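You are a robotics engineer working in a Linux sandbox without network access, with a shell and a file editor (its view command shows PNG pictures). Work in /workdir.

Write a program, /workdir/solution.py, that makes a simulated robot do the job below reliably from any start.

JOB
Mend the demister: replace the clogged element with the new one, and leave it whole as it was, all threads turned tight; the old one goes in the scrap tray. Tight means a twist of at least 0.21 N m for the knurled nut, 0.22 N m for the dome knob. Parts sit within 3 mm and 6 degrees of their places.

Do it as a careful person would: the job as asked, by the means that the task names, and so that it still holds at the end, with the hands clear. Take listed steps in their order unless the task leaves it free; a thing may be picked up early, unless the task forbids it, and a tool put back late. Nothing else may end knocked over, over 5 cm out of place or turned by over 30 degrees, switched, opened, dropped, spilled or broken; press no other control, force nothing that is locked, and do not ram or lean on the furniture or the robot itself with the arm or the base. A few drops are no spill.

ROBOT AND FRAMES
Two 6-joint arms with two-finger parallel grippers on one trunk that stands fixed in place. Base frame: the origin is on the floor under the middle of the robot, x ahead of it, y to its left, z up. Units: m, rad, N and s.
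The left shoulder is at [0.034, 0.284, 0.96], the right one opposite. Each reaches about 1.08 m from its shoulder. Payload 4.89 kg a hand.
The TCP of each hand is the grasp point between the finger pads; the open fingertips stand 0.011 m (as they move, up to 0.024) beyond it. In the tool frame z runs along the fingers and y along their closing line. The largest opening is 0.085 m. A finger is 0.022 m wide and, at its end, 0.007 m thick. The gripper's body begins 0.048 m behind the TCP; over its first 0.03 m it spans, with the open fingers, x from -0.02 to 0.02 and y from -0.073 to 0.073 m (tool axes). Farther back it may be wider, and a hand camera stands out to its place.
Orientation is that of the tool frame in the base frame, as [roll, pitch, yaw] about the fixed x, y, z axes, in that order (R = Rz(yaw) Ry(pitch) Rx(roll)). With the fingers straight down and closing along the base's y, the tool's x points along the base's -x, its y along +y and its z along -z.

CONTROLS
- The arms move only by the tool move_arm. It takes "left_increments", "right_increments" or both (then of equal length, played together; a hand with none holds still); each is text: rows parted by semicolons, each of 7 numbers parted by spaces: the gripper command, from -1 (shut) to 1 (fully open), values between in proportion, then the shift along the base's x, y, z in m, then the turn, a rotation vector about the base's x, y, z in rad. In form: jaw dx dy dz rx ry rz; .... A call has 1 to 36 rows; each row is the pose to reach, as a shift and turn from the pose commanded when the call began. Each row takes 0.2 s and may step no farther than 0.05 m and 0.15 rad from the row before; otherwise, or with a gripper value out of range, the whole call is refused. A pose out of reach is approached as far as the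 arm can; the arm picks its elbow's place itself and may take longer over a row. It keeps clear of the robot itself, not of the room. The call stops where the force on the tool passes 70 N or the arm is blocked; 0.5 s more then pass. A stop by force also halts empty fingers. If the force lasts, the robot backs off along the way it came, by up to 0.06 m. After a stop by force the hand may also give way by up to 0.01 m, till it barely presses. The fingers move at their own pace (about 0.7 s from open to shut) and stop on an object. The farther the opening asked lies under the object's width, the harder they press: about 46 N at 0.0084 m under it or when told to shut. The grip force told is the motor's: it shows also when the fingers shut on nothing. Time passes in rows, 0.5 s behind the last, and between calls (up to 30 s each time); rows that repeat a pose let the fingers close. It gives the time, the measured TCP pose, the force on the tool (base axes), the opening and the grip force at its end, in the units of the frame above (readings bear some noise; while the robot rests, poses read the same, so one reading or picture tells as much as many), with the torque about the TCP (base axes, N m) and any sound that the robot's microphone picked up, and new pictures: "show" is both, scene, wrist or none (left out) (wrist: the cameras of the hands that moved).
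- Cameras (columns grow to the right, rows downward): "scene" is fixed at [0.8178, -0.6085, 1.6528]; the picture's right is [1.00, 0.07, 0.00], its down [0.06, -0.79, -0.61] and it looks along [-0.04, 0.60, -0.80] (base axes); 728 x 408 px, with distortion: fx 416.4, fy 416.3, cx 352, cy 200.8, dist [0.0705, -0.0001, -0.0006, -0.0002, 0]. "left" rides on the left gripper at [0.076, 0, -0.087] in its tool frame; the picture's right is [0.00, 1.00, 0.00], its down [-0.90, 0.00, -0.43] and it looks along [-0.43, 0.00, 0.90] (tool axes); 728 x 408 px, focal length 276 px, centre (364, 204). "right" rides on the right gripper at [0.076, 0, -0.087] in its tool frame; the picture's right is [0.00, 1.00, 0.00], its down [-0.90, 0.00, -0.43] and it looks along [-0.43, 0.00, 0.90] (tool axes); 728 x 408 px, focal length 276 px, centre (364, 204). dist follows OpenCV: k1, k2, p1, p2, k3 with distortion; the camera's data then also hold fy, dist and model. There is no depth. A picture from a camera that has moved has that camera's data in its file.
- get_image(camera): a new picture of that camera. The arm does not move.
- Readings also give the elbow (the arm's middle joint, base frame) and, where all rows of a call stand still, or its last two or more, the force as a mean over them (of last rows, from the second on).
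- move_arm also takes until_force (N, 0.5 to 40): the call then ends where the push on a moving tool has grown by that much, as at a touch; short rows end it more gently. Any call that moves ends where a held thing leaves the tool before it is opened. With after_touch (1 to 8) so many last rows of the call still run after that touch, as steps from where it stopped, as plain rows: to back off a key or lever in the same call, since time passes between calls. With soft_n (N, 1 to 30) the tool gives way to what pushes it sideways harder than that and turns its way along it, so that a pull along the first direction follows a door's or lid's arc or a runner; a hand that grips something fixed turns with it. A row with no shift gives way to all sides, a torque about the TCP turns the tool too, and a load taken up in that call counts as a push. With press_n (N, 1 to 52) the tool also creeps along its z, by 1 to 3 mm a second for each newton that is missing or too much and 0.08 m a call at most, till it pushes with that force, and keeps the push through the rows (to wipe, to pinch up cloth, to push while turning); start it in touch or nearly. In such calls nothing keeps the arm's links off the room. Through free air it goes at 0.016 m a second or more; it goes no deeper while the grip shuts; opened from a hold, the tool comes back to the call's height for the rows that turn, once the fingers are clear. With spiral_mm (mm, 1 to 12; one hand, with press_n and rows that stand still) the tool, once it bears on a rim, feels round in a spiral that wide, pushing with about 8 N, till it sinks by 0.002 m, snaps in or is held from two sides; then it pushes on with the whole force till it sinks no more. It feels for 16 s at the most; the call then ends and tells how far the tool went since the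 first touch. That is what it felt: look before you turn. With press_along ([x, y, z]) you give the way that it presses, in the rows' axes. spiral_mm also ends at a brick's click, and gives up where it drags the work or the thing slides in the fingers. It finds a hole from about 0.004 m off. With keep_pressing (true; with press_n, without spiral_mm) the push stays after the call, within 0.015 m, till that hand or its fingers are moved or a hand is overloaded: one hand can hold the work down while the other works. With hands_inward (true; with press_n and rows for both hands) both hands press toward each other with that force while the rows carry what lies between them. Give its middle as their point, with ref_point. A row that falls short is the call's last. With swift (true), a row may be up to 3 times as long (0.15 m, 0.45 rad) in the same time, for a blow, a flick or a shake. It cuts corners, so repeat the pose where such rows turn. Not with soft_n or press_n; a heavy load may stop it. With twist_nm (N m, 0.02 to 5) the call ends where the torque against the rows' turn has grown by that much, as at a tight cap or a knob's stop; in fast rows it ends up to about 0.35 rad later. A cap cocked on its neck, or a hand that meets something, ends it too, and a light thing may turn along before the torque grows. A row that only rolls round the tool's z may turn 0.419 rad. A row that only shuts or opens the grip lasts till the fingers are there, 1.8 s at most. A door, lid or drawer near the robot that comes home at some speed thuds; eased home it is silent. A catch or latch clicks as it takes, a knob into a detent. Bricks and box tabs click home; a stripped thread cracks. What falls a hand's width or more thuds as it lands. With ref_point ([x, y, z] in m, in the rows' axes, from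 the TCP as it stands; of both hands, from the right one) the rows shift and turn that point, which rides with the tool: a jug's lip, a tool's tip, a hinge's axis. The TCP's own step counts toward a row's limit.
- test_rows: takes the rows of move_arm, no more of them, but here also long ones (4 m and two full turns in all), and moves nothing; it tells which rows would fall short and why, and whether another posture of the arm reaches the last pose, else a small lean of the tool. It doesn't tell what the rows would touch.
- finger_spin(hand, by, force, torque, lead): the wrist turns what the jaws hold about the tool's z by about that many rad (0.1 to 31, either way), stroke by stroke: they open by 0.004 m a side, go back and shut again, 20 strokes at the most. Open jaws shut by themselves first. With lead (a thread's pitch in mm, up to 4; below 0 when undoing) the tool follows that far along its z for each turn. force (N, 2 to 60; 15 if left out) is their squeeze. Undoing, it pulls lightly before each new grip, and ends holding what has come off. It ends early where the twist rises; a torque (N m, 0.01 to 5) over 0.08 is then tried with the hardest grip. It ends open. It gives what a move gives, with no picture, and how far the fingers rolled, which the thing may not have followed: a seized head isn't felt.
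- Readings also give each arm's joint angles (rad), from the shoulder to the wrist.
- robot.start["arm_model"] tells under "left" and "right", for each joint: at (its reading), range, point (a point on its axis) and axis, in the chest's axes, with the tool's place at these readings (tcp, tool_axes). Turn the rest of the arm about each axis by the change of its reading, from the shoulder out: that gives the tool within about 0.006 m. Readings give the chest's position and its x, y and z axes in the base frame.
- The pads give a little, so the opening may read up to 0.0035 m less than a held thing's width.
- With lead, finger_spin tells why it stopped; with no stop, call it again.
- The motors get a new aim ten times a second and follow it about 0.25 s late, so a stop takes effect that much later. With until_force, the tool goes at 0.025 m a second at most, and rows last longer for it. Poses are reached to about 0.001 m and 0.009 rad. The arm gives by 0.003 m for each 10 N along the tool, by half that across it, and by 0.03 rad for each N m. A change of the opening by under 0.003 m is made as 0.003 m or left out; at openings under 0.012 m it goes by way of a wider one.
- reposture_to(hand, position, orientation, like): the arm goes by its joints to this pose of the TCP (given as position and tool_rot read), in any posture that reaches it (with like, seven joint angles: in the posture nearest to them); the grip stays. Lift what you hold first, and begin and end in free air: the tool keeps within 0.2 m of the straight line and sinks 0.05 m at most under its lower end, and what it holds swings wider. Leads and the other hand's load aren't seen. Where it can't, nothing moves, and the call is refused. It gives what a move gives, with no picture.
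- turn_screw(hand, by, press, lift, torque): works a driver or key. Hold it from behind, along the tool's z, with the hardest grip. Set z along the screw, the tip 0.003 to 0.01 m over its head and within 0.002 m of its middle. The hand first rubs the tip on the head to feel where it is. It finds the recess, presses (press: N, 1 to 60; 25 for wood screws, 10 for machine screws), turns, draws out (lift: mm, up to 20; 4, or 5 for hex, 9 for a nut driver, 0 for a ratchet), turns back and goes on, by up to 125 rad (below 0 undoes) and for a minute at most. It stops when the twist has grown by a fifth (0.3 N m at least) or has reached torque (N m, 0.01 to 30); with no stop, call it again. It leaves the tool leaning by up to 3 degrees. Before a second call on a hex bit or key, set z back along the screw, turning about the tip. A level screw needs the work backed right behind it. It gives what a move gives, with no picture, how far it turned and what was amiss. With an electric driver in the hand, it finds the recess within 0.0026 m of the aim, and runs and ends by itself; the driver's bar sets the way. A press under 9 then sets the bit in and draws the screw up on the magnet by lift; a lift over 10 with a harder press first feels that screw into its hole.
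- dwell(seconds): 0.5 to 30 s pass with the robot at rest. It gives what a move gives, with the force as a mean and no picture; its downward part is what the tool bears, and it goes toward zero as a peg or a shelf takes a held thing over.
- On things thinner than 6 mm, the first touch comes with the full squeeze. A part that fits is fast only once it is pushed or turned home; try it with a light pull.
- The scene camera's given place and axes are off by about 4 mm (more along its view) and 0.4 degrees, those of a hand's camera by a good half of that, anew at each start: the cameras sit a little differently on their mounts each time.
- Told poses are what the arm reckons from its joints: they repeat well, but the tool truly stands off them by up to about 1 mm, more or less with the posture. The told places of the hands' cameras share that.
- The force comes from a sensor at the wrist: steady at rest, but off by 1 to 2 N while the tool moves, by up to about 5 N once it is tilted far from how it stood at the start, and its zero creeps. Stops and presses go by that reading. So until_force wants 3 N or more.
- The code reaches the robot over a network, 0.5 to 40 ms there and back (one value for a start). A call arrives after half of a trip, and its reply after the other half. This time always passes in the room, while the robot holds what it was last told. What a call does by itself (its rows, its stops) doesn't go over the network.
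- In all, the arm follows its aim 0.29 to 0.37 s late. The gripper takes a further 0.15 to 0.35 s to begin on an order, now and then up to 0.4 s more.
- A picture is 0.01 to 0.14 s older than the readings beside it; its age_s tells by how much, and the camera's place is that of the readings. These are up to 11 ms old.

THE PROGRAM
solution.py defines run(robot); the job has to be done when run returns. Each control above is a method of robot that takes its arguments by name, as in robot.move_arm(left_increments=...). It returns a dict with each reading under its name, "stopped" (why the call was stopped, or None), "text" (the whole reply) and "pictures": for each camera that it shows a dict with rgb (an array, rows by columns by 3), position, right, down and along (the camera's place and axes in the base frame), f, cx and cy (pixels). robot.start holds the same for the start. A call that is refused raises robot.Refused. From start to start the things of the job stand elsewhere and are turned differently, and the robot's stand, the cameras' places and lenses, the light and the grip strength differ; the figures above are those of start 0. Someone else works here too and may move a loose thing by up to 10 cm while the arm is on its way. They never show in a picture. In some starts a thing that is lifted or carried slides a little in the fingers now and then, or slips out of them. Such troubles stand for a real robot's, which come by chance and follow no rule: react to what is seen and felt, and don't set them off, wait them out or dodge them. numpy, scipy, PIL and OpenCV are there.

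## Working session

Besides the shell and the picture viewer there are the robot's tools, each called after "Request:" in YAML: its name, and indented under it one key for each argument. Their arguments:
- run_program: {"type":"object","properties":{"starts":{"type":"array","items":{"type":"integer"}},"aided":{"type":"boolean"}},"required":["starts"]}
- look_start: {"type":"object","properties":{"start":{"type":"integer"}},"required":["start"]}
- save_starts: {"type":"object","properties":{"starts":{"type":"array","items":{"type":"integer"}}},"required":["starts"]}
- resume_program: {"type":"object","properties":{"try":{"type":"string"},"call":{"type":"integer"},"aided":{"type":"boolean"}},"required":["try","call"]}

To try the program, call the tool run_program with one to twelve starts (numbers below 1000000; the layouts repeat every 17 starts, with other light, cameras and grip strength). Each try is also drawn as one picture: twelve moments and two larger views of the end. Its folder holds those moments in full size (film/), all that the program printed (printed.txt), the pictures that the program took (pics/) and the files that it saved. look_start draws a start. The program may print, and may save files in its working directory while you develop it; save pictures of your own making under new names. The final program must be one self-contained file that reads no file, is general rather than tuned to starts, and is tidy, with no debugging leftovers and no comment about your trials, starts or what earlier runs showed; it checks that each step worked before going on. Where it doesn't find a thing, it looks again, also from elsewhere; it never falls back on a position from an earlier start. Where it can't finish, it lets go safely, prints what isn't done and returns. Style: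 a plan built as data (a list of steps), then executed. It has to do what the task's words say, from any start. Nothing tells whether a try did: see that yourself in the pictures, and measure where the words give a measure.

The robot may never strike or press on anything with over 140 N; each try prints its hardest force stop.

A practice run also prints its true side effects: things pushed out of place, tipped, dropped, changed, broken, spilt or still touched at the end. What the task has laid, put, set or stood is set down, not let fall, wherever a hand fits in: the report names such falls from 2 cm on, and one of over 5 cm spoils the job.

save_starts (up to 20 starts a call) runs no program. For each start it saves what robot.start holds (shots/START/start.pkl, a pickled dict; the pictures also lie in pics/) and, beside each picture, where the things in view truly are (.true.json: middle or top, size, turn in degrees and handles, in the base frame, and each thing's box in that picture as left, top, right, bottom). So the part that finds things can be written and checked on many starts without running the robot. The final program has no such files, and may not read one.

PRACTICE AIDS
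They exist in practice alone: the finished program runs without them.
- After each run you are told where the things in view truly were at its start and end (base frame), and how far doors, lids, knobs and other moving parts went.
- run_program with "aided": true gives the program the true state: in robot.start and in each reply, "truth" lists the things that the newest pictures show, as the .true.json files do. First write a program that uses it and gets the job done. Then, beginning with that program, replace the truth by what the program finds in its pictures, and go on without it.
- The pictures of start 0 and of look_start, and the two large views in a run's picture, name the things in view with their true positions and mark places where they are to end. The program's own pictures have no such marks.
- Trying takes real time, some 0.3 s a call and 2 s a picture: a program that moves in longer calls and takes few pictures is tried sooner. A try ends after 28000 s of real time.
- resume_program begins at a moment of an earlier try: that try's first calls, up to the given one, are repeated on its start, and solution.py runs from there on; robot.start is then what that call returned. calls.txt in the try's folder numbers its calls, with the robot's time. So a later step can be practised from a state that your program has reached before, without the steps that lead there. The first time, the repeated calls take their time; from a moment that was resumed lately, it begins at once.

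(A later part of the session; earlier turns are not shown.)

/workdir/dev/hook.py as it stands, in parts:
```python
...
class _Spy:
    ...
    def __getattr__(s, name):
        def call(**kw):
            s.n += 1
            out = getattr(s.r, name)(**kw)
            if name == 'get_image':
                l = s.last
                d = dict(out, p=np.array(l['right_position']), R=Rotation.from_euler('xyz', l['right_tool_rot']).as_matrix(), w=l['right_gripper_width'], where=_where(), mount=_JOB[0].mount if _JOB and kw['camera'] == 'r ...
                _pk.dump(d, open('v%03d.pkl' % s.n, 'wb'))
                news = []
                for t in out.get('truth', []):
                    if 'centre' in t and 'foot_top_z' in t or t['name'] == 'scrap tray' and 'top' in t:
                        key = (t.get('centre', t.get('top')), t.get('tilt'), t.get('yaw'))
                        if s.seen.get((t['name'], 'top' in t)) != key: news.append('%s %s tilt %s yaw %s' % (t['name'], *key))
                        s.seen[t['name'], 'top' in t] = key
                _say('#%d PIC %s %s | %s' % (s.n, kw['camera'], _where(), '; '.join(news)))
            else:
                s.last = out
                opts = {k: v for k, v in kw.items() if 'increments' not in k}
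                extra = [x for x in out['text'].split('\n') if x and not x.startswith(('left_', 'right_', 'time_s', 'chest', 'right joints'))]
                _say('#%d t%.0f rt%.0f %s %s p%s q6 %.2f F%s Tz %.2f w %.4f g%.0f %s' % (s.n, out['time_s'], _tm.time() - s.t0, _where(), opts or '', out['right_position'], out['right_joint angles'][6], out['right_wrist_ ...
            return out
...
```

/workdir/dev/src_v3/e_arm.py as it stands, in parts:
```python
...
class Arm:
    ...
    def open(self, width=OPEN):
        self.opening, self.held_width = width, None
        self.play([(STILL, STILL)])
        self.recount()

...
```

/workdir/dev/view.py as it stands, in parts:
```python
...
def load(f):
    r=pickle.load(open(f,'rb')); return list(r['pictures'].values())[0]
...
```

```bash
cd /workdir; python - <<'E'
import json,glob,cv2,numpy as np
fs=sorted(glob.glob('runs/028_start186/pics/*_right.png'))
sel=[f for f in fs if 240<=int(f.split('/')[-1][:3])<=316]
ims=[]
for f in sel:
    j=json.load(open(f[:-4]+'.json'))
    print(f[-13:],np.round(j['position'],4),np.round(j['along'],2))
    im=cv2.imread(f)[100:408,160:568].copy()
    cv2.putText(im,f[-13:-10],(5,25),0,0.9,(0,255,255),2)
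    ims.append(im)
while len(ims)%5: ims.append(ims[0]*0)
M=np.vstack([np.hstack(ims[i:i+5]) for i in range(0,len(ims),5)])
cv2.imwrite('pics/m186.png',M);print(M.shape)
E
sed -n 225,252p runs/028_start186/calls.txt; cat dev/mkres.py dev/resume.py dev/hook.py dev/mk.sh
```

```text
242_right.png [ 0.8104 -0.0437  0.9684] [ 0.12  0.07 -0.99]
245_right.png [ 0.8181 -0.1433  0.9053] [-0.41 -0.16 -0.9 ]
247_right.png [ 0.819  -0.1432  0.8551] [-0.41 -0.16 -0.9 ]
250_right.png [ 0.8182 -0.1431  1.0151] [-0.41 -0.16 -0.9 ]
253_right.png [ 0.8646 -0.013   1.015 ] [-0.38 -0.21 -0.9 ]
255_right.png [ 0.8647 -0.0131  1.0057] [-0.38 -0.21 -0.9 ]
260_right.png [ 0.8644 -0.0129  0.977 ] [-0.38 -0.21 -0.9 ]
266_right.png [ 0.7331 -0.1257  0.9032] [-0.37  0.23 -0.9 ]
268_right.png [ 0.7333 -0.1263  0.8534] [-0.37  0.23 -0.9 ]
272_right.png [ 0.7329 -0.1258  0.9455] [-0.37  0.23 -0.9 ]
274_right.png [ 0.7482 -0.0735  1.0138] [-0.34  0.27 -0.9 ]
276_right.png [ 0.6178 -0.0551  1.0138] [ 0.4   0.16 -0.9 ]
278_right.png [0.6997 0.048  1.0148] [-0.07 -0.42 -0.9 ]
282_right.png [ 0.5359 -0.024   0.8298] [ 0.89 -0.   -0.45]
284_right.png [ 0.5656 -0.0243  0.7905] [ 0.89 -0.   -0.45]
286_right.png [ 0.5354 -0.024   0.8297] [ 0.89 -0.   -0.45]
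289_right.png [ 0.9399 -0.2074  1.0145] [-0.21 -0.37 -0.9 ]
291_right.png [ 0.8277 -0.2744  1.0144] [ 0.43  0.01 -0.9 ]
294_right.png [ 0.943  -0.338   1.0142] [-0.23  0.37 -0.9 ]
296_right.png [ 0.5489 -0.0935  1.1858] [ 0.4   0.15 -0.9 ]
298_right.png [0.6987 0.0508 1.0138] [-0.07 -0.43 -0.9 ]
300_right.png [ 0.6167 -0.052   1.014 ] [ 0.4   0.16 -0.9 ]
302_right.png [ 0.7467 -0.0704  1.0139] [-0.34  0.26 -0.9 ]
307_right.png [ 0.5363 -0.024   0.8296] [ 0.89 -0.   -0.45]
309_right.png [ 0.5661 -0.0243  0.7899] [ 0.89 -0.   -0.45]
311_right.png [ 0.5358 -0.0244  0.8296] [ 0.89 -0.   -0.45]
314_right.png [ 0.9401 -0.2071  1.0144] [-0.21 -0.38 -0.9 ]
316_right.png [ 0.8282 -0.2747  1.0145] [ 0.43  0.01 -0.9 ]
(1848, 2040, 3)
225 439.8 s move_arm
226 444.9 s move_arm
227 444.9 s get_image
228 447.7 s move_arm
229 447.7 s get_image
230 450.0 s move_arm
231 451.3 s move_arm
232 453.0 s move_arm
233 453.1 s get_image
234 455.2 s move_arm
235 455.2 s get_image
236 459.9 s move_arm
237 460.0 s get_image
238 464.7 s move_arm
239 464.8 s get_image
240 471.5 s move_arm
241 476.9 s move_arm
242 477.0 s get_image
243 479.8 s move_arm
244 479.8 s get_image
245 481.2 s move_arm
246 481.3 s get_image
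247 489.8 s move_arm
248 490.7 s move_arm
249 490.7 s get_image
250 495.4 s move_arm
251 495.5 s get_image
252 500.2 s move_arm
import pickle,glob,sys,zlib,base64,os
os.system('dev/mk.sh hook')
cases=eval(sys.argv[1])
for c in cases: c['state']=open('runs/%s/state%02d.pkl'%(c['run'],c['step']),'rb').read()
am=pickle.load(open(sorted(glob.glob('shots/*/start.pkl'))[0],'rb'))['arm_model']
blob=base64.b64encode(zlib.compress(pickle.dumps((cases,am)))).decode()
open('solution.py','a').write(open('dev/resume.py').read()+"import zlib,base64\nCASES,ARM_MODEL=_pk.loads(zlib.decompress(base64.b64decode('%s')))\n"%blob)

# ======================= resume hook
def _resumed(robot):
    p = np.array(robot.start['right_position'])
    case = min(CASES, key=lambda c: np.linalg.norm(p - c['at']))
    if 'arm_model' not in robot.start: robot.start['arm_model'] = ARM_MODEL
    job = Job(robot); r = job.room; st = _pk.loads(case['state'])
    r.cup, r.tray, r.tray_yaw = st['cup'], st['tray'], st['tray_yaw']; r.bench = Bench(st['bench']['middle']); r.bench.__dict__.update(st['bench'])
    for n, (pl, f, a) in st['parts'].items(): q = r.parts[n]; q.place, q.foot, q.axis = pl, f, a
    job.mount = st['mount']
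    q = r.parts[case['part']]; q.place, q.foot = 'lost', np.array(case.get('foot', p)); job.arm.opening = q.opening
    for number, (title, action, *arguments) in list(enumerate(PLAN))[case['step']:]:
        try: action(job, *arguments)
        except (Trouble, robot.Refused) as trouble:
            job.let_go(); print('Stopped:', trouble); return
        print('Done', title)
_run = _resumed


# ======================= development hook (not part of the program)
import pickle as _pk, time as _tm, traceback as _tb, sys as _sys
np.set_printoptions(precision=4, suppress=True, linewidth=250)
_log = None
def _say(*a):
    global _log
    if _log is None: _log = open('log.txt', 'w')
    print(*a, file=_log, flush=True)
def _where():
    f = _sys._getframe(2); names = []
    while f:
        if f.f_code.co_name not in ('run', '_run', 'play', 'follow', 'call', '<module>', '_run_code', '_run_module_as_main', 'w', 'run_path', '_run_module_code'): names.append(f.f_code.co_name)
        f = f.f_back
    return '<'.join(names[:4])
class _Spy:
    def __init__(s, r): s.r = r; s.start = r.start; s.Refused = r.Refused; s.last = r.start; s.n = 0; s.t0 = _tm.time(); s.seen = {}
    def __getattr__(s, name):
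        def call(**kw):
            s.n += 1
            out = getattr(s.r, name)(**kw)
            if name == 'get_image':
                l = s.last
                d = dict(out, p=np.array(l['right_position']), R=Rotation.from_euler('xyz', l['right_tool_rot']).as_matrix(), w=l['right_gripper_width'], where=_where(), mount=_JOB[0].mount if _JOB and kw['camera'] == 'right' else None)
                _pk.dump(d, open('v%03d.pkl' % s.n, 'wb'))
                news = []
                for t in out.get('truth', []):
                    if 'centre' in t and 'foot_top_z' in t or t['name'] == 'scrap tray' and 'top' in t:
                        key = (t.get('centre', t.get('top')), t.get('tilt'), t.get('yaw'))
                        if s.seen.get((t['name'], 'top' in t)) != key: news.append('%s %s tilt %s yaw %s' % (t['name'], *key))
                        s.seen[t['name'], 'top' in t] = key
                _say('#%d PIC %s %s | %s' % (s.n, kw['camera'], _where(), '; '.join(news)))
            else:
                s.last = out
                opts = {k: v for k, v in kw.items() if 'increments' not in k}
                extra = [x for x in out['text'].split('\n') if x and not x.startswith(('left_', 'right_', 'time_s', 'chest', 'right joints'))]
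                _say('#%d t%.0f rt%.0f %s %s p%s q6 %.2f F%s Tz %.2f w %.4f g%.0f %s' % (s.n, out['time_s'], _tm.time() - s.t0, _where(), opts or '', out['right_position'], out['right_joint angles'][6], out['right_wrist_force'], out['right_torque'][2], out['right_gripper_width'], out['right_finger_force'], ' / '.join(e[:150] for e in extra)))
            return out
        return call
_JOB = []
def _wrap(name, fmt):
    f = globals()[name]
    def w(*a, **k):
        r = f(*a, **k); _say('      ', name, fmt(r, a)); return r
    globals()[name] = w
_wrap('fit', lambda r, a: 'foot %s axis %s support %.2f n %d' % (r.foot, r.axis, r.support, r.count))
_bp = best_place
def best_place(shape, view, feet, axis=UP):
    r = _bp(shape, view, feet, axis)
    if _sys._getframe(1).f_code.co_name not in ('seek', '<genexpr>', 'check_hold') or r[1] > 0.5 and _sys._getframe(1).f_code.co_name == 'seek': _say('       best_place', '%s %.2f' % r, axis)
    return r
_wrap('find_tray', lambda r, a: '%s %.2f %.2f' % r)
_wrap('shows_tray', lambda r, a: r)
_init = Job.__init__
def _jinit(s, r): _init(s, r); _JOB.append(s)
Job.__init__ = _jinit
_dinit = Setback.__init__
def _dropped(s, *a):
    _dinit(s, *a); _say('!!!! DROPPED', a, _where())
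    r = _JOB[0].robot; r.get_image(camera='scene'); r.get_image(camera='right')
Setback.__init__ = _dropped
_run = run
def _stepped(i, step):
    def w(job, *a):
        _say('==== STEP', i, step[0], 'call', job.robot.n)
        r = job.room
        _pk.dump(dict(cup=r.cup, tray=r.tray, tray_yaw=r.tray_yaw, mount=job.mount, parts={n: (p.place, p.foot, p.axis) for n, p in r.parts.items()}, bench=r.bench and r.bench.__dict__, aim=(job.arm.aim_point, job.arm.aim_axes, job.arm.opening)), open('state%02d.pkl' % i, 'wb'))
        return step[1](job, *a)
    return (step[0], w, *step[2:])
PLAN = [_stepped(i, s) for i, s in enumerate(PLAN)]
def run(robot):
    try: _run(_Spy(robot))
    except Exception:
        _say(_tb.format_exc()); raise
#!/bin/bash
# mk.sh [hook]: build solution.py
cd /workdir; cat src/*.py > solution.py; [ "$1" = hook ] && cat dev/hook.py >> solution.py; python -m py_compile solution.py && wc -l solution.py
```

View /workdir/pics/m186.png

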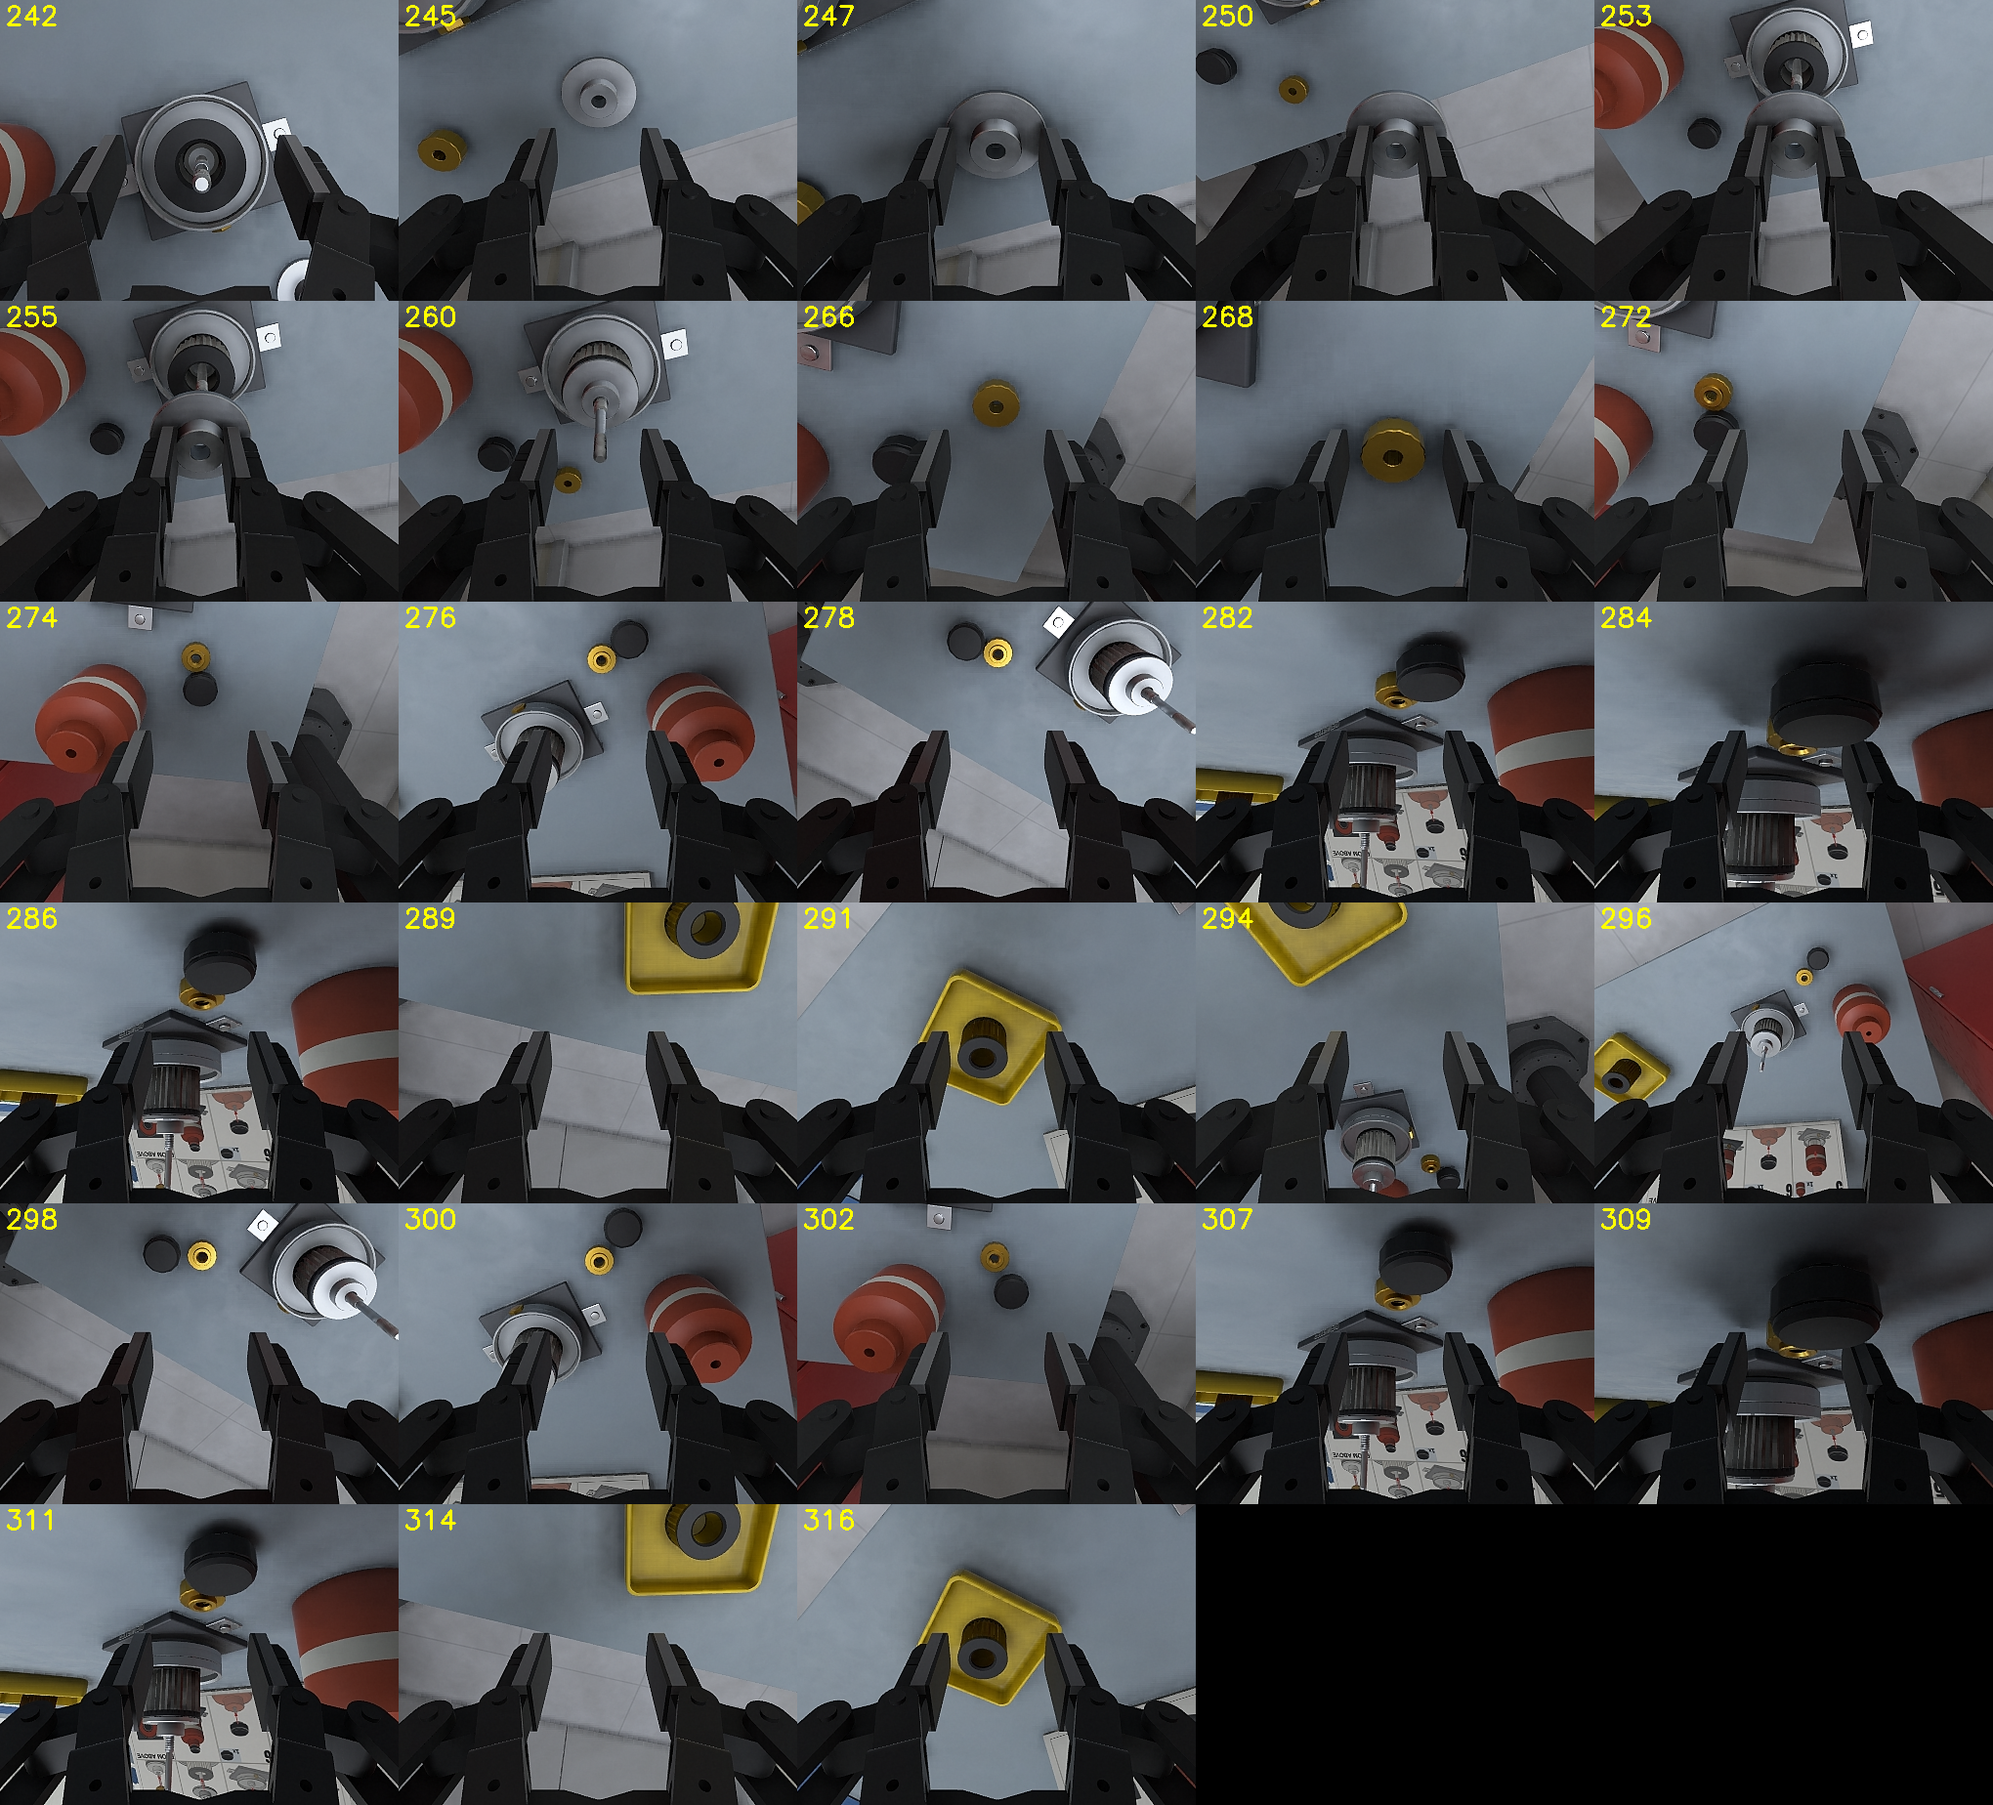

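```bash
cd /workdir; python - <<'E'
import json,glob,cv2,numpy as np
fs=sorted(glob.glob('runs/028_start186/pics/*_right.png'))
sel=[f for f in fs if 317<=int(f.split('/')[-1][:3])]
print(len(sel))
ims=[]
for f in sel:
    j=json.load(open(f[:-4]+'.json'))
    print(f[-13:],np.round(j['position'],4),np.round(j['along'],2))
    im=cv2.imread(f)[60:368,160:568].copy()
    cv2.putText(im,f[-13:-10],(5,25),0,0.9,(0,255,255),2)
    ims.append(im)
while len(ims)%5: ims.append(ims[0]*0)
M=np.vstack([np.hstack(ims[i:i+5]) for i in range(0,len(ims),5)])
cv2.imwrite('pics/m186b.png',M);print(M.shape)
E
sed -n 195,226p runs/028_start186/calls.txt; head -3 runs/028_start186/calls.txt
```

```text
26
319_right.png [ 0.9436 -0.3381  1.0138] [-0.23  0.37 -0.9 ]
321_right.png [ 0.5489 -0.0937  1.1853] [ 0.41  0.15 -0.9 ]
323_right.png [ 0.7473 -0.0702  1.0139] [-0.34  0.26 -0.9 ]
325_right.png [ 0.6173 -0.0516  1.0138] [ 0.4   0.16 -0.9 ]
327_right.png [0.6984 0.0503 1.0145] [-0.06 -0.42 -0.9 ]
332_right.png [ 0.7418 -0.0773  0.8994] [-0.31  0.31 -0.9 ]
334_right.png [ 0.7424 -0.0778  0.8495] [-0.31  0.31 -0.9 ]
338_right.png [ 0.7425 -0.078   1.0141] [-0.31  0.31 -0.9 ]
341_right.png [ 0.8742 -0.0446  1.005 ] [-0.43 -0.03 -0.9 ]
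350_right.png [ 0.8742 -0.0465  0.9472] [-0.43 -0.03 -0.9 ]
353_right.png [ 0.7892 -0.1072  1.0135] [-0.32  0.29 -0.9 ]
355_right.png [ 0.6603 -0.0805  1.014 ] [ 0.41  0.14 -0.9 ]
357_right.png [0.7475 0.0178 1.0142] [-0.09 -0.42 -0.9 ]
359_right.png [ 0.654  -0.1073  1.1859] [ 0.41  0.12 -0.9 ]
361_right.png [ 0.8496 -0.106   1.0144] [-0.31  0.29 -0.9 ]
363_right.png [ 0.7215 -0.0773  1.0141] [ 0.41  0.13 -0.9 ]
365_right.png [0.8116 0.0189 1.014 ] [-0.1  -0.42 -0.9 ]
368_right.png [ 0.6932 -0.0187  1.1861] [ 0.19 -0.38 -0.9 ]
370_right.png [ 0.9621 -0.2519  1.0139] [-0.23 -0.36 -0.9 ]
372_right.png [ 0.846  -0.3135  1.0145] [ 0.43 -0.01 -0.9 ]
374_right.png [ 0.9582 -0.3823  1.0139] [-0.21  0.38 -0.9 ]
376_right.png [ 0.7348 -0.1616  1.186 ] [-0.05  0.43 -0.9 ]
379_right.png [ 0.7775 -0.0306  1.1861] [-0.29 -0.32 -0.9 ]
382_right.png [ 0.9712 -0.2559  1.0141] [-0.23 -0.36 -0.9 ]
384_right.png [ 0.8552 -0.316   1.0148] [ 0.43 -0.02 -0.9 ]
386_right.png [ 0.9662 -0.3855  1.0147] [-0.2   0.38 -0.9 ]
(1848, 2040, 3)
195 371.2 s get_image
196 372.4 s move_arm
197 372.4 s get_image
198 373.6 s move_arm
199 379.2 s move_arm
200 397.3 s move_arm
201 398.4 s move_arm
202 400.1 s move_arm
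203 401.4 s move_arm
204 402.5 s move_arm
205 402.5 s get_image
206 405.3 s move_arm
207 410.4 s move_arm
208 410.4 s get_image
209 413.2 s move_arm
210 413.2 s get_image
211 414.8 s move_arm
212 417.1 s move_arm
213 417.1 s get_image
214 419.4 s move_arm
215 419.4 s get_image
216 420.6 s move_arm
217 420.6 s get_image
218 421.8 s move_arm
219 425.9 s move_arm
220 427.2 s move_arm
221 428.5 s move_arm
222 428.5 s get_image
223 433.8 s move_arm
224 438.9 s move_arm
225 439.8 s move_arm
226 444.9 s move_arm
1 1.9 s move_arm
2 2.0 s get_image
3 5.3 s move_arm
```

View /workdir/pics/m186b.png

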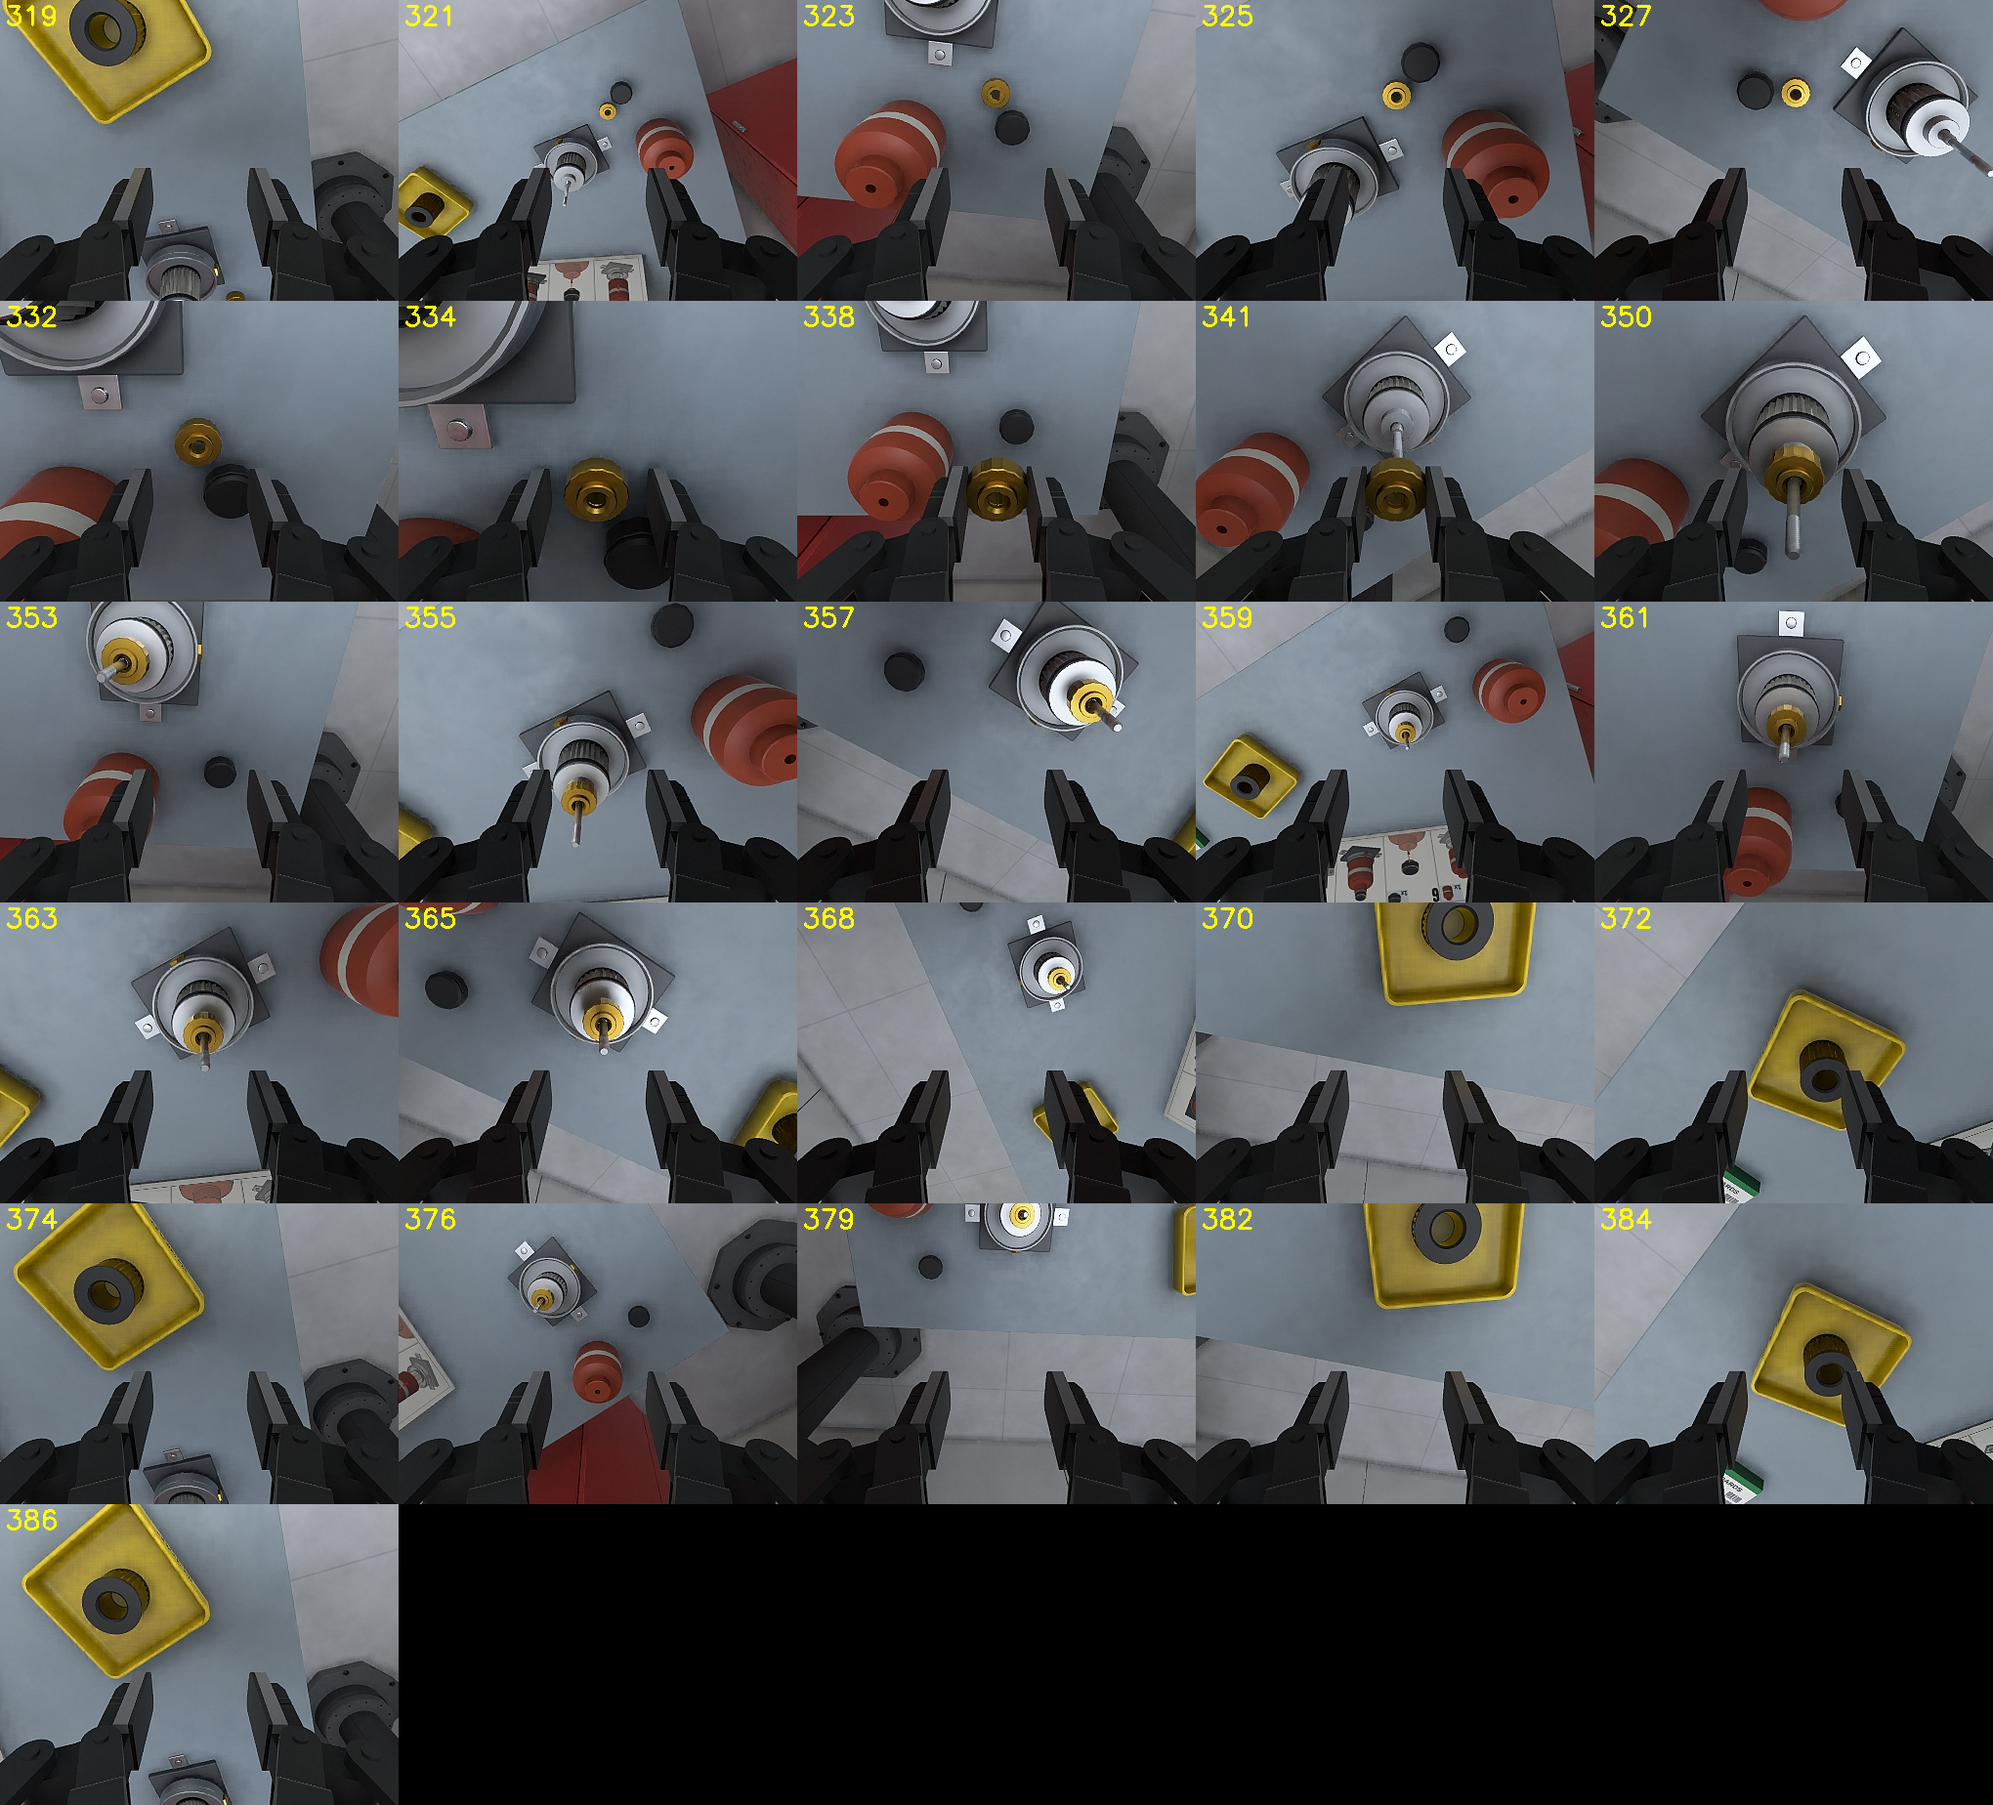

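```bash
cd /workdir; cat src/a_head.py src/b_parts.py src/c_vision.py
```

```text
"""Mend the demister: strip it, swap its element, and build it up again.

The right hand does the work; the left one is drawn back out of its way.
All lengths are in m, angles in rad, forces in N, in the robot's base frame.
"""
from contextlib import suppress
from dataclasses import dataclass, replace
from functools import cached_property
from itertools import chain
from typing import NamedTuple

import cv2
import numpy as np
from scipy import ndimage
from scipy.spatial.transform import Rotation

UP = np.array([0.0, 0.0, 1.0])
STILL = np.zeros(3)


class Trouble(Exception):
    """A step could not be done."""


class Setback(Trouble):
    """A part has to be fetched anew."""


def unit(v):
    return v / np.linalg.norm(v, axis=-1, keepdims=True)


def turn(rotvec):
    return Rotation.from_rotvec(rotvec).as_matrix()


def rotvec_of(matrix):
    return Rotation.from_matrix(matrix).as_rotvec()


def heading(angle):
    return np.array([np.cos(angle), np.sin(angle), 0.0])


def wrapped(angle):
    return (angle + np.pi) % (2 * np.pi) - np.pi


def flat(v):
    return np.asarray(v, float) * [1.0, 1.0, 0.0]


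def apart(a, b):
    """The level distance between points."""
    return np.linalg.norm(flat(a - b), axis=-1)


def at_height(point, z):
    return np.array([point[0], point[1], z])


def tilted(*degrees):
    """Axes with these tilts, all the way round."""
    return [np.sin(tilt) * heading(yaw) + np.cos(tilt) * UP for tilt in np.radians(degrees)
            for yaw in np.linspace(0, 2 * np.pi, 20 if np.sin(tilt) > 0.01 else 1, endpoint=False)]


def across(axis):
    """Two unit vectors at right angles to an axis and to each other."""
    first = unit(np.cross(axis, [0.0, 1.0, 0.0] if abs(axis[1]) < 0.9 else [1.0, 0.0, 0.0]))
    return first, np.cross(axis, first)


# ---------------------------------------------------------------- the parts

@dataclass(frozen=True)
class Shape:
    """A turned part. Pairs are (radius, height over its foot)."""
    paint: str
    profile: tuple      # the outer line, from the foot up
    rings: tuple        # circles that show as edges
    below: tuple = ()   # more circles, that show only when it is tipped over
    tilts: tuple = ()   # in degrees: the other ways it can rest, besides upright
    bore: float = 0.0   # the radius of the hole through it

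    @property
    def height(self):
        return self.profile[-1][1]

    @property
    def radius(self):
        return max(r for r, _ in self.profile)

    def radius_at(self, z):
        r, h = np.array(self.profile).T
        return np.interp(z, h + 1e-9 * np.arange(len(h)), r, left=-1.0, right=-1.0)

    def base(self, axis):
        """From its foot to the spot under its middle on which it rests, with its axis this way."""
        lowest = min(z * axis[2] - r * np.hypot(axis[0], axis[1]) for r, z in self.profile)
        return flat(axis) * self.height / 2 + lowest * UP

    def under(self, other):
        """This shape with another one standing on it."""
        def lifted(pairs):
            return tuple((r, h + self.height) for r, h in pairs)
        return Shape(self.paint, self.profile + lifted(other.profile), self.rings + lifted(other.rings))


DOME = Shape("red",
             ((0.042, 0.0), (0.042, 0.069), (0.039, 0.0768), (0.020, 0.0823), (0.020, 0.098), (0.019, 0.100)),
             ((0.0421, 0.039), (0.0421, 0.0528), (0.039, 0.0768), (0.021, 0.082), (0.0193, 0.0995), (0.004, 0.100)),
             below=((0.042, 0.0),), tilts=(90, 137, 180))
KNOB = Shape("dark",
             ((0.010, 0.0), (0.010, 0.0058), (0.0178, 0.0058), (0.0178, 0.016), (0.015, 0.0203)),
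             ((0.0178, 0.0058), (0.0178, 0.016), (0.0151, 0.0203)),
             below=((0.010, 0.0), (0.0033, 0.0)), tilts=(90, 180))
NUT = Shape("yellow",
            ((0.0085, 0.0), (0.0085, 0.004), (0.0141, 0.004), (0.0141, 0.0146)),
            ((0.0142, 0.0039), (0.0141, 0.0146), (0.0044, 0.0144)),
            below=((0.0085, 0.0), (0.0044, 0.0)), tilts=(90, 180), bore=0.0046)
PLATE = Shape("pale",
              ((0.0246, 0.0), (0.0246, 0.003), (0.0116, 0.003), (0.0116, 0.0136)),
              ((0.0246, 0.0), (0.0248, 0.003), (0.0117, 0.0035), (0.0116, 0.0136), (0.0045, 0.0137)),
              below=((0.0045, 0.0),), tilts=(180,), bore=0.0047)
ELEMENT = Shape("dark",
                ((0.0257, 0.0), (0.0257, 0.0437)),
                ((0.0257, 0.0003), (0.0257, 0.0437), (0.0141, 0.0445), (0.0123, 0.0404), (0.0123, 0.0025)),
                below=((0.0257, 0.0045), (0.0257, 0.0395), (0.0141, -0.0005)), tilts=(90,), bore=0.013)
CLOSED = DOME.under(KNOB)

TRAY_HALF, TRAY_RIM, TRAY_FLOOR = 0.065, 0.030, 0.004
CUP_FLOOR = 0.028       # over the bench
STUD_TOP = 0.112        # over the cup's floor


# ---------------------------------------------------------------- pictures

def tip_reach(width):
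    """How far the fingertips stand beyond the TCP at this opening."""
    return np.sqrt(0.0571 ** 2 - (0.0376 - (0.085 - width) / 2) ** 2) - 0.032


class View:
    """A picture with its camera. The mount is the camera's true shift and turn off its told place."""

    def __init__(self, picture, mount=None, hand=None):
        self.picture = picture
        self.rgb = cv2.GaussianBlur(picture["rgb"].astype(np.float32), (0, 0), 0.6)
        self.size = self.rgb.shape[:2]
        self.hand = hand
        u, _, vt = np.linalg.svd(np.column_stack([picture[k] for k in ("right", "down", "along")]))
        self.told = np.array(picture["position"], float), u @ vt
        self.set_mount(np.zeros(6) if mount is None else mount)

    def set_mount(self, mount):
        self.mount = mount
        self.position, self.axes = self.placed(mount)
        self.blocked = self.gripper_mask()

    def placed(self, mount):
        position, axes = self.told
        return position + axes @ mount[:3], axes @ turn(mount[3:])

    def project(self, points, mount=None):
        position, axes = (self.position, self.axes) if mount is None else self.placed(mount)
        p, lens = (points - position) @ axes, self.picture
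        depth = np.maximum(p[..., 2], 1e-3)
        x, y = np.clip(p[..., 0] / depth, -9, 9), np.clip(p[..., 1] / depth, -9, 9)
        if lens.get("dist") is not None:
            k1, k2, p1, p2, k3 = lens["dist"]
            r2 = x * x + y * y
            gain = 1 + r2 * (k1 + r2 * (k2 + r2 * k3))
            x, y = (x * gain + 2 * p1 * x * y + p2 * (r2 + 2 * x * x),
                    y * gain + 2 * p2 * x * y + p1 * (r2 + 2 * y * y))
        return np.stack([lens["cx"] - 0.5 + lens["f"] * x,
                         lens["cy"] - 0.5 + lens.get("fy", lens["f"]) * y], -1)

    def gripper_mask(self):
        """The pixels that the camera's own gripper covers."""
        mask = np.zeros(self.size, bool)
        if self.hand is not None:
            tcp, axes, width = self.hand
            half, tip = width / 2, tip_reach(width)
            # Each solid is a list of slices: half its depth in x, then y and z, in tool axes.
            finger = [[(0.012, half - 0.0003, tip + 0.001), (0.012, half + 0.009, tip + 0.001),
                       (0.012, half - 0.0003, tip - 0.039), (0.012, half + 0.009, tip - 0.039)],
                      [(0.008, half + 0.004, tip - 0.012), (0.008, half + 0.017, tip - 0.015),
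                       (0.015, half + 0.004, tip - 0.04), (0.015, half + 0.03, tip - 0.036)],
                      [(0.02, half - 0.001, tip - 0.04), (0.02, half + 0.032, tip - 0.038),
                       (0.02, 0.006, -0.075), (0.02, half + 0.048, -0.08)]]
            palm = [(0.022, -0.02, -0.046), (0.022, 0.02, -0.046), (0.04, -0.035, -0.08), (0.04, 0.035, -0.08)]
            for solid in [palm] + finger + [[(x, -y, z) for x, y, z in part] for part in finger]:
                corners = np.array([(s * x, y, z) for x, y, z in solid for s in (-1, 1)])
                mask |= self.silhouette(tcp + corners @ axes.T)
        return mask

    def shows(self, pixels, margin=2):
        """Which of these pixels lie in the picture and clear of the gripper."""
        u, v = np.round(pixels[..., 0]).astype(int), np.round(pixels[..., 1]).astype(int)
        rows, columns = self.size
        inside = (u >= margin) & (u < columns - margin) & (v >= margin) & (v < rows - margin)
        return inside & ~self.blocked[np.clip(v, 0, rows - 1), np.clip(u, 0, columns - 1)]

    def read(self, pixels, image=None):
        """The values of the picture, or of an image made from it, at these pixels."""
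        image = self.rgb if image is None else image
        where = pixels.reshape(-1, 2).astype(np.float32)
        padded = np.resize(where, (-(-len(where) // 1000), 1000, 2))
        values = cv2.remap(image, padded, None, cv2.INTER_LINEAR, borderMode=cv2.BORDER_REPLICATE)
        return values.reshape((-1,) + image.shape[2:])[:len(where)].reshape(pixels.shape[:-1] + image.shape[2:])

    def silhouette(self, corners):
        """The pixels that a solid with these corners covers."""
        hull = cv2.convexHull(np.round(self.project(corners)).astype(np.int32))
        return cv2.fillConvexPoly(np.zeros(self.size, np.uint8), hull, 1) > 0

    def painted(self, paint):
        """An image that is 1 where the picture has this kind of colour."""
        r, g, b = np.moveaxis(self.rgb + 4.0, -1, 0)
        light = (r + g + b) / np.median((r + g + b)[~self.blocked])
        yellow = (r > 0.9 * g) & (g > np.where(r < 1.5 * g, 1.4, 1.7) * b)
        red = (r > 1.45 * g) & (r > 1.45 * b) & ~yellow
        return {"red": red, "yellow": yellow, "dark": (light < 0.8) & ~red,
                "pale": (light > 0.6) & ~red & ~yellow}[paint].astype(np.float32)

    def share(self, points, image):
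        """The mean of an image over each set of points; what doesn't show counts little."""
        pixels = self.project(points)
        seen = self.shows(pixels)
        return (self.read(pixels, image) * seen).sum(-1) / np.maximum(seen.sum(-1), 0.6 * seen.shape[-1])

    @cached_property
    def grain(self):
        """The structure tensor (xx, xy, yy), scaled so that a clear edge has a trace near 1."""
        dx, dy = (cv2.Sobel(self.rgb, -1, *order) / 8 for order in ((1, 0), (0, 1)))
        tensor = cv2.GaussianBlur(np.stack([(dx * dx).sum(-1), (dx * dy).sum(-1), (dy * dy).sum(-1)], -1), (0, 0), 0.8)
        return tensor / (tensor[..., :1] + tensor[..., 2:] + 4.0 ** 2)


def circles(pairs, foot, axis, count):
    """Points on circles about an axis, given as (radius, height) pairs."""
    e1, e2 = across(axis)
    a = np.linspace(0, 2 * np.pi, count, endpoint=False)[:, None]
    return np.vstack([foot + z * axis + r * (np.cos(a) * e1 + np.sin(a) * e2) for r, z in pairs])


def hidden(shape, foot, axis, points, eye):
    """Which points a part hides from the eye."""
    steps = np.geomspace(0.001, 0.15, 36)[:, None, None]
    along = points + steps * unit(eye - points) - foot
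    z = along @ axis
    off = np.linalg.norm(along - z[..., None] * axis, axis=-1)
    return ((off < shape.radius_at(z) - 1e-4) & (off > shape.bore + 1e-4)).any(0)


def outline(shape, foot, axis, view):
    """Points on the edges that a part turns to a camera, their pixels, and the edges' normals there."""
    pixel = np.linalg.norm(foot + axis * shape.height - view.position) / view.picture["f"]
    rings = shape.rings + (shape.below if axis[2] < 0.7 else ())
    points = [circles([(r, z)], foot, axis, int(np.clip(2.5 * r / pixel, 24, 120))) for r, z in rings]
    tangents = [unit(np.cross(axis, ring - foot)) for ring in points]
    eye = view.position - foot
    eye = eye - (eye @ axis) * axis
    for (r, low), (r_top, high) in zip(shape.profile, shape.profile[1:]):
        if r == r_top and high - low > 0.008 and np.linalg.norm(eye) > 1.3 * r:
            a = np.arccos(r / np.linalg.norm(eye))
            z = np.linspace(low + 0.002, high - 0.002, int((high - low) / 0.003))[:, None]
            for side in (-a, a):
                points.append(foot + z * axis + r * turn(side * axis) @ unit(eye))
                tangents.append(np.tile(axis, (len(z), 1)))
    points, tangents = np.vstack(points), np.vstack(tangents)
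    pixels = view.project(points)
    run = unit(view.project(points + 1e-4 * tangents) - pixels + 1e-12)
    seen = ~hidden(shape, foot, axis, points, view.position)
    return points[seen], pixels[seen], run[seen] @ [[0.0, 1.0], [-1.0, 0.0]]


def nearest_edges(view, pixels, normals, reach):
    """For each pixel: how far along its normal the best edge lies, and that edge's contrast."""
    offsets = np.arange(-reach - 1.0, reach + 1.01, 0.5)
    line = pixels[:, None] + offsets[:, None] * normals[:, None]
    run = (normals @ [[0.0, -1.0], [1.0, 0.0]])[:, None]
    colour = sum(view.read(line + k * run) for k in (-1.2, 0.0, 1.2)) / 3
    slope = np.linalg.norm(colour[:, 2:] - colour[:, :-2], axis=-1)
    left, middle, right = slope[:, :-2], slope[:, 1:-1], slope[:, 2:]
    offsets = offsets[2:-2]
    merit = np.sqrt(middle) * np.exp(-0.5 * (offsets / (0.8 * reach)) ** 2)
    merit *= (middle >= left) & (middle >= right) & view.shows(line[:, 2:-2])
    best = np.arange(len(pixels)), merit.argmax(1)
    bend = np.minimum(left[best] - 2 * middle[best] + right[best], -1e-6)
    return offsets[best[1]] + 0.25 * (left[best] - right[best]) / bend, middle[best] * (merit[best] > 0)


@dataclass
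class Fit:
    foot: np.ndarray
    axis: np.ndarray
    mount: np.ndarray
    support: float      # the share of the outline that lies on an edge of the picture
    count: int          # how many points of the outline showed

    @property
    def evidence(self):
        """Of two outlines that fit equally well, the one that explains more edges has more of this."""
        return (self.support - 0.55) * self.count


def fit(shape, views, foot, axis=UP, shifts=(), turns=(), mount_spread=None, reaches=(4, 3, 2, 1.5, 1.5)):
    """Lay a part's outline on the edges of some views.

    The part may move along `shifts` and turn about its middle by `turns`; their lengths tell how
    much is to be expected. With `mount_spread` the camera's mount is fitted too.
    """
    rows = [np.r_[s, np.zeros(9)] for s in shifts] + [np.r_[np.zeros(3), t, np.zeros(6)] for t in turns]
    if mount_spread is not None:
        rows += [np.r_[np.zeros(6), m] for m in np.diag(mount_spread)]
    freedom, amount = np.array(rows), np.zeros(len(rows))
    foot0, axis0, mount0 = np.array(foot, float), np.array(axis, float), views[0].mount
    middle = foot0 + axis0 * shape.height * 0.8

    def moved(points, amount):
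        x = amount @ freedom
        return middle + x[:3] + (points - middle) @ turn(x[3:6]).T

    def misses(found, amount):
        mount = None if mount_spread is None else mount0 + (amount @ freedom)[6:]
        return np.concatenate([((view.project(moved(points, amount), mount) - edge) * normals).sum(1)
                               for view, points, edge, normals in found])

    for reach in reaches:
        found, contrasts = [], []
        for view in views:
            edges = outline(shape, foot, axis, view)
            points, pixels, normals = (values[view.shows(edges[1], 6)] for values in edges)
            if len(points) >= 20:
                offset, contrast = nearest_edges(view, pixels, normals, reach)
                x = amount @ freedom
                at_rest = middle + (points - middle - x[:3]) @ turn(x[3:6])
                found.append((view, at_rest, pixels + offset[:, None] * normals, normals))
                contrasts.append(contrast)
        if not found:
            return Fit(np.array(foot, float), axis, mount0, 0.0, 0)
        contrast = np.concatenate(contrasts)
        for _ in range(3):
            miss = misses(found, amount)
            slope = np.column_stack([(misses(found, amount + 1e-3 * e) - miss) / 1e-3 for e in np.eye(len(amount))])
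            weight = contrast ** 2 / (contrast ** 2 + 8.0 ** 2) / (1 + (miss / (0.3 * reach)) ** 2)
            amount = amount - np.linalg.solve(slope.T @ (slope * weight[:, None]) + np.eye(len(amount)),
                                              slope.T @ (weight * miss) + amount)
        x = amount @ freedom
        foot, axis = moved(foot0, amount), turn(x[3:6]) @ axis0
        support = float(np.mean((np.abs(misses(found, amount)) < 0.9) & (contrast > 4.0)))
        if mount_spread is not None:
            for view in views:
                view.set_mount(mount0 + x[6:])
    return Fit(foot, axis, views[0].mount, support, len(contrast))
```

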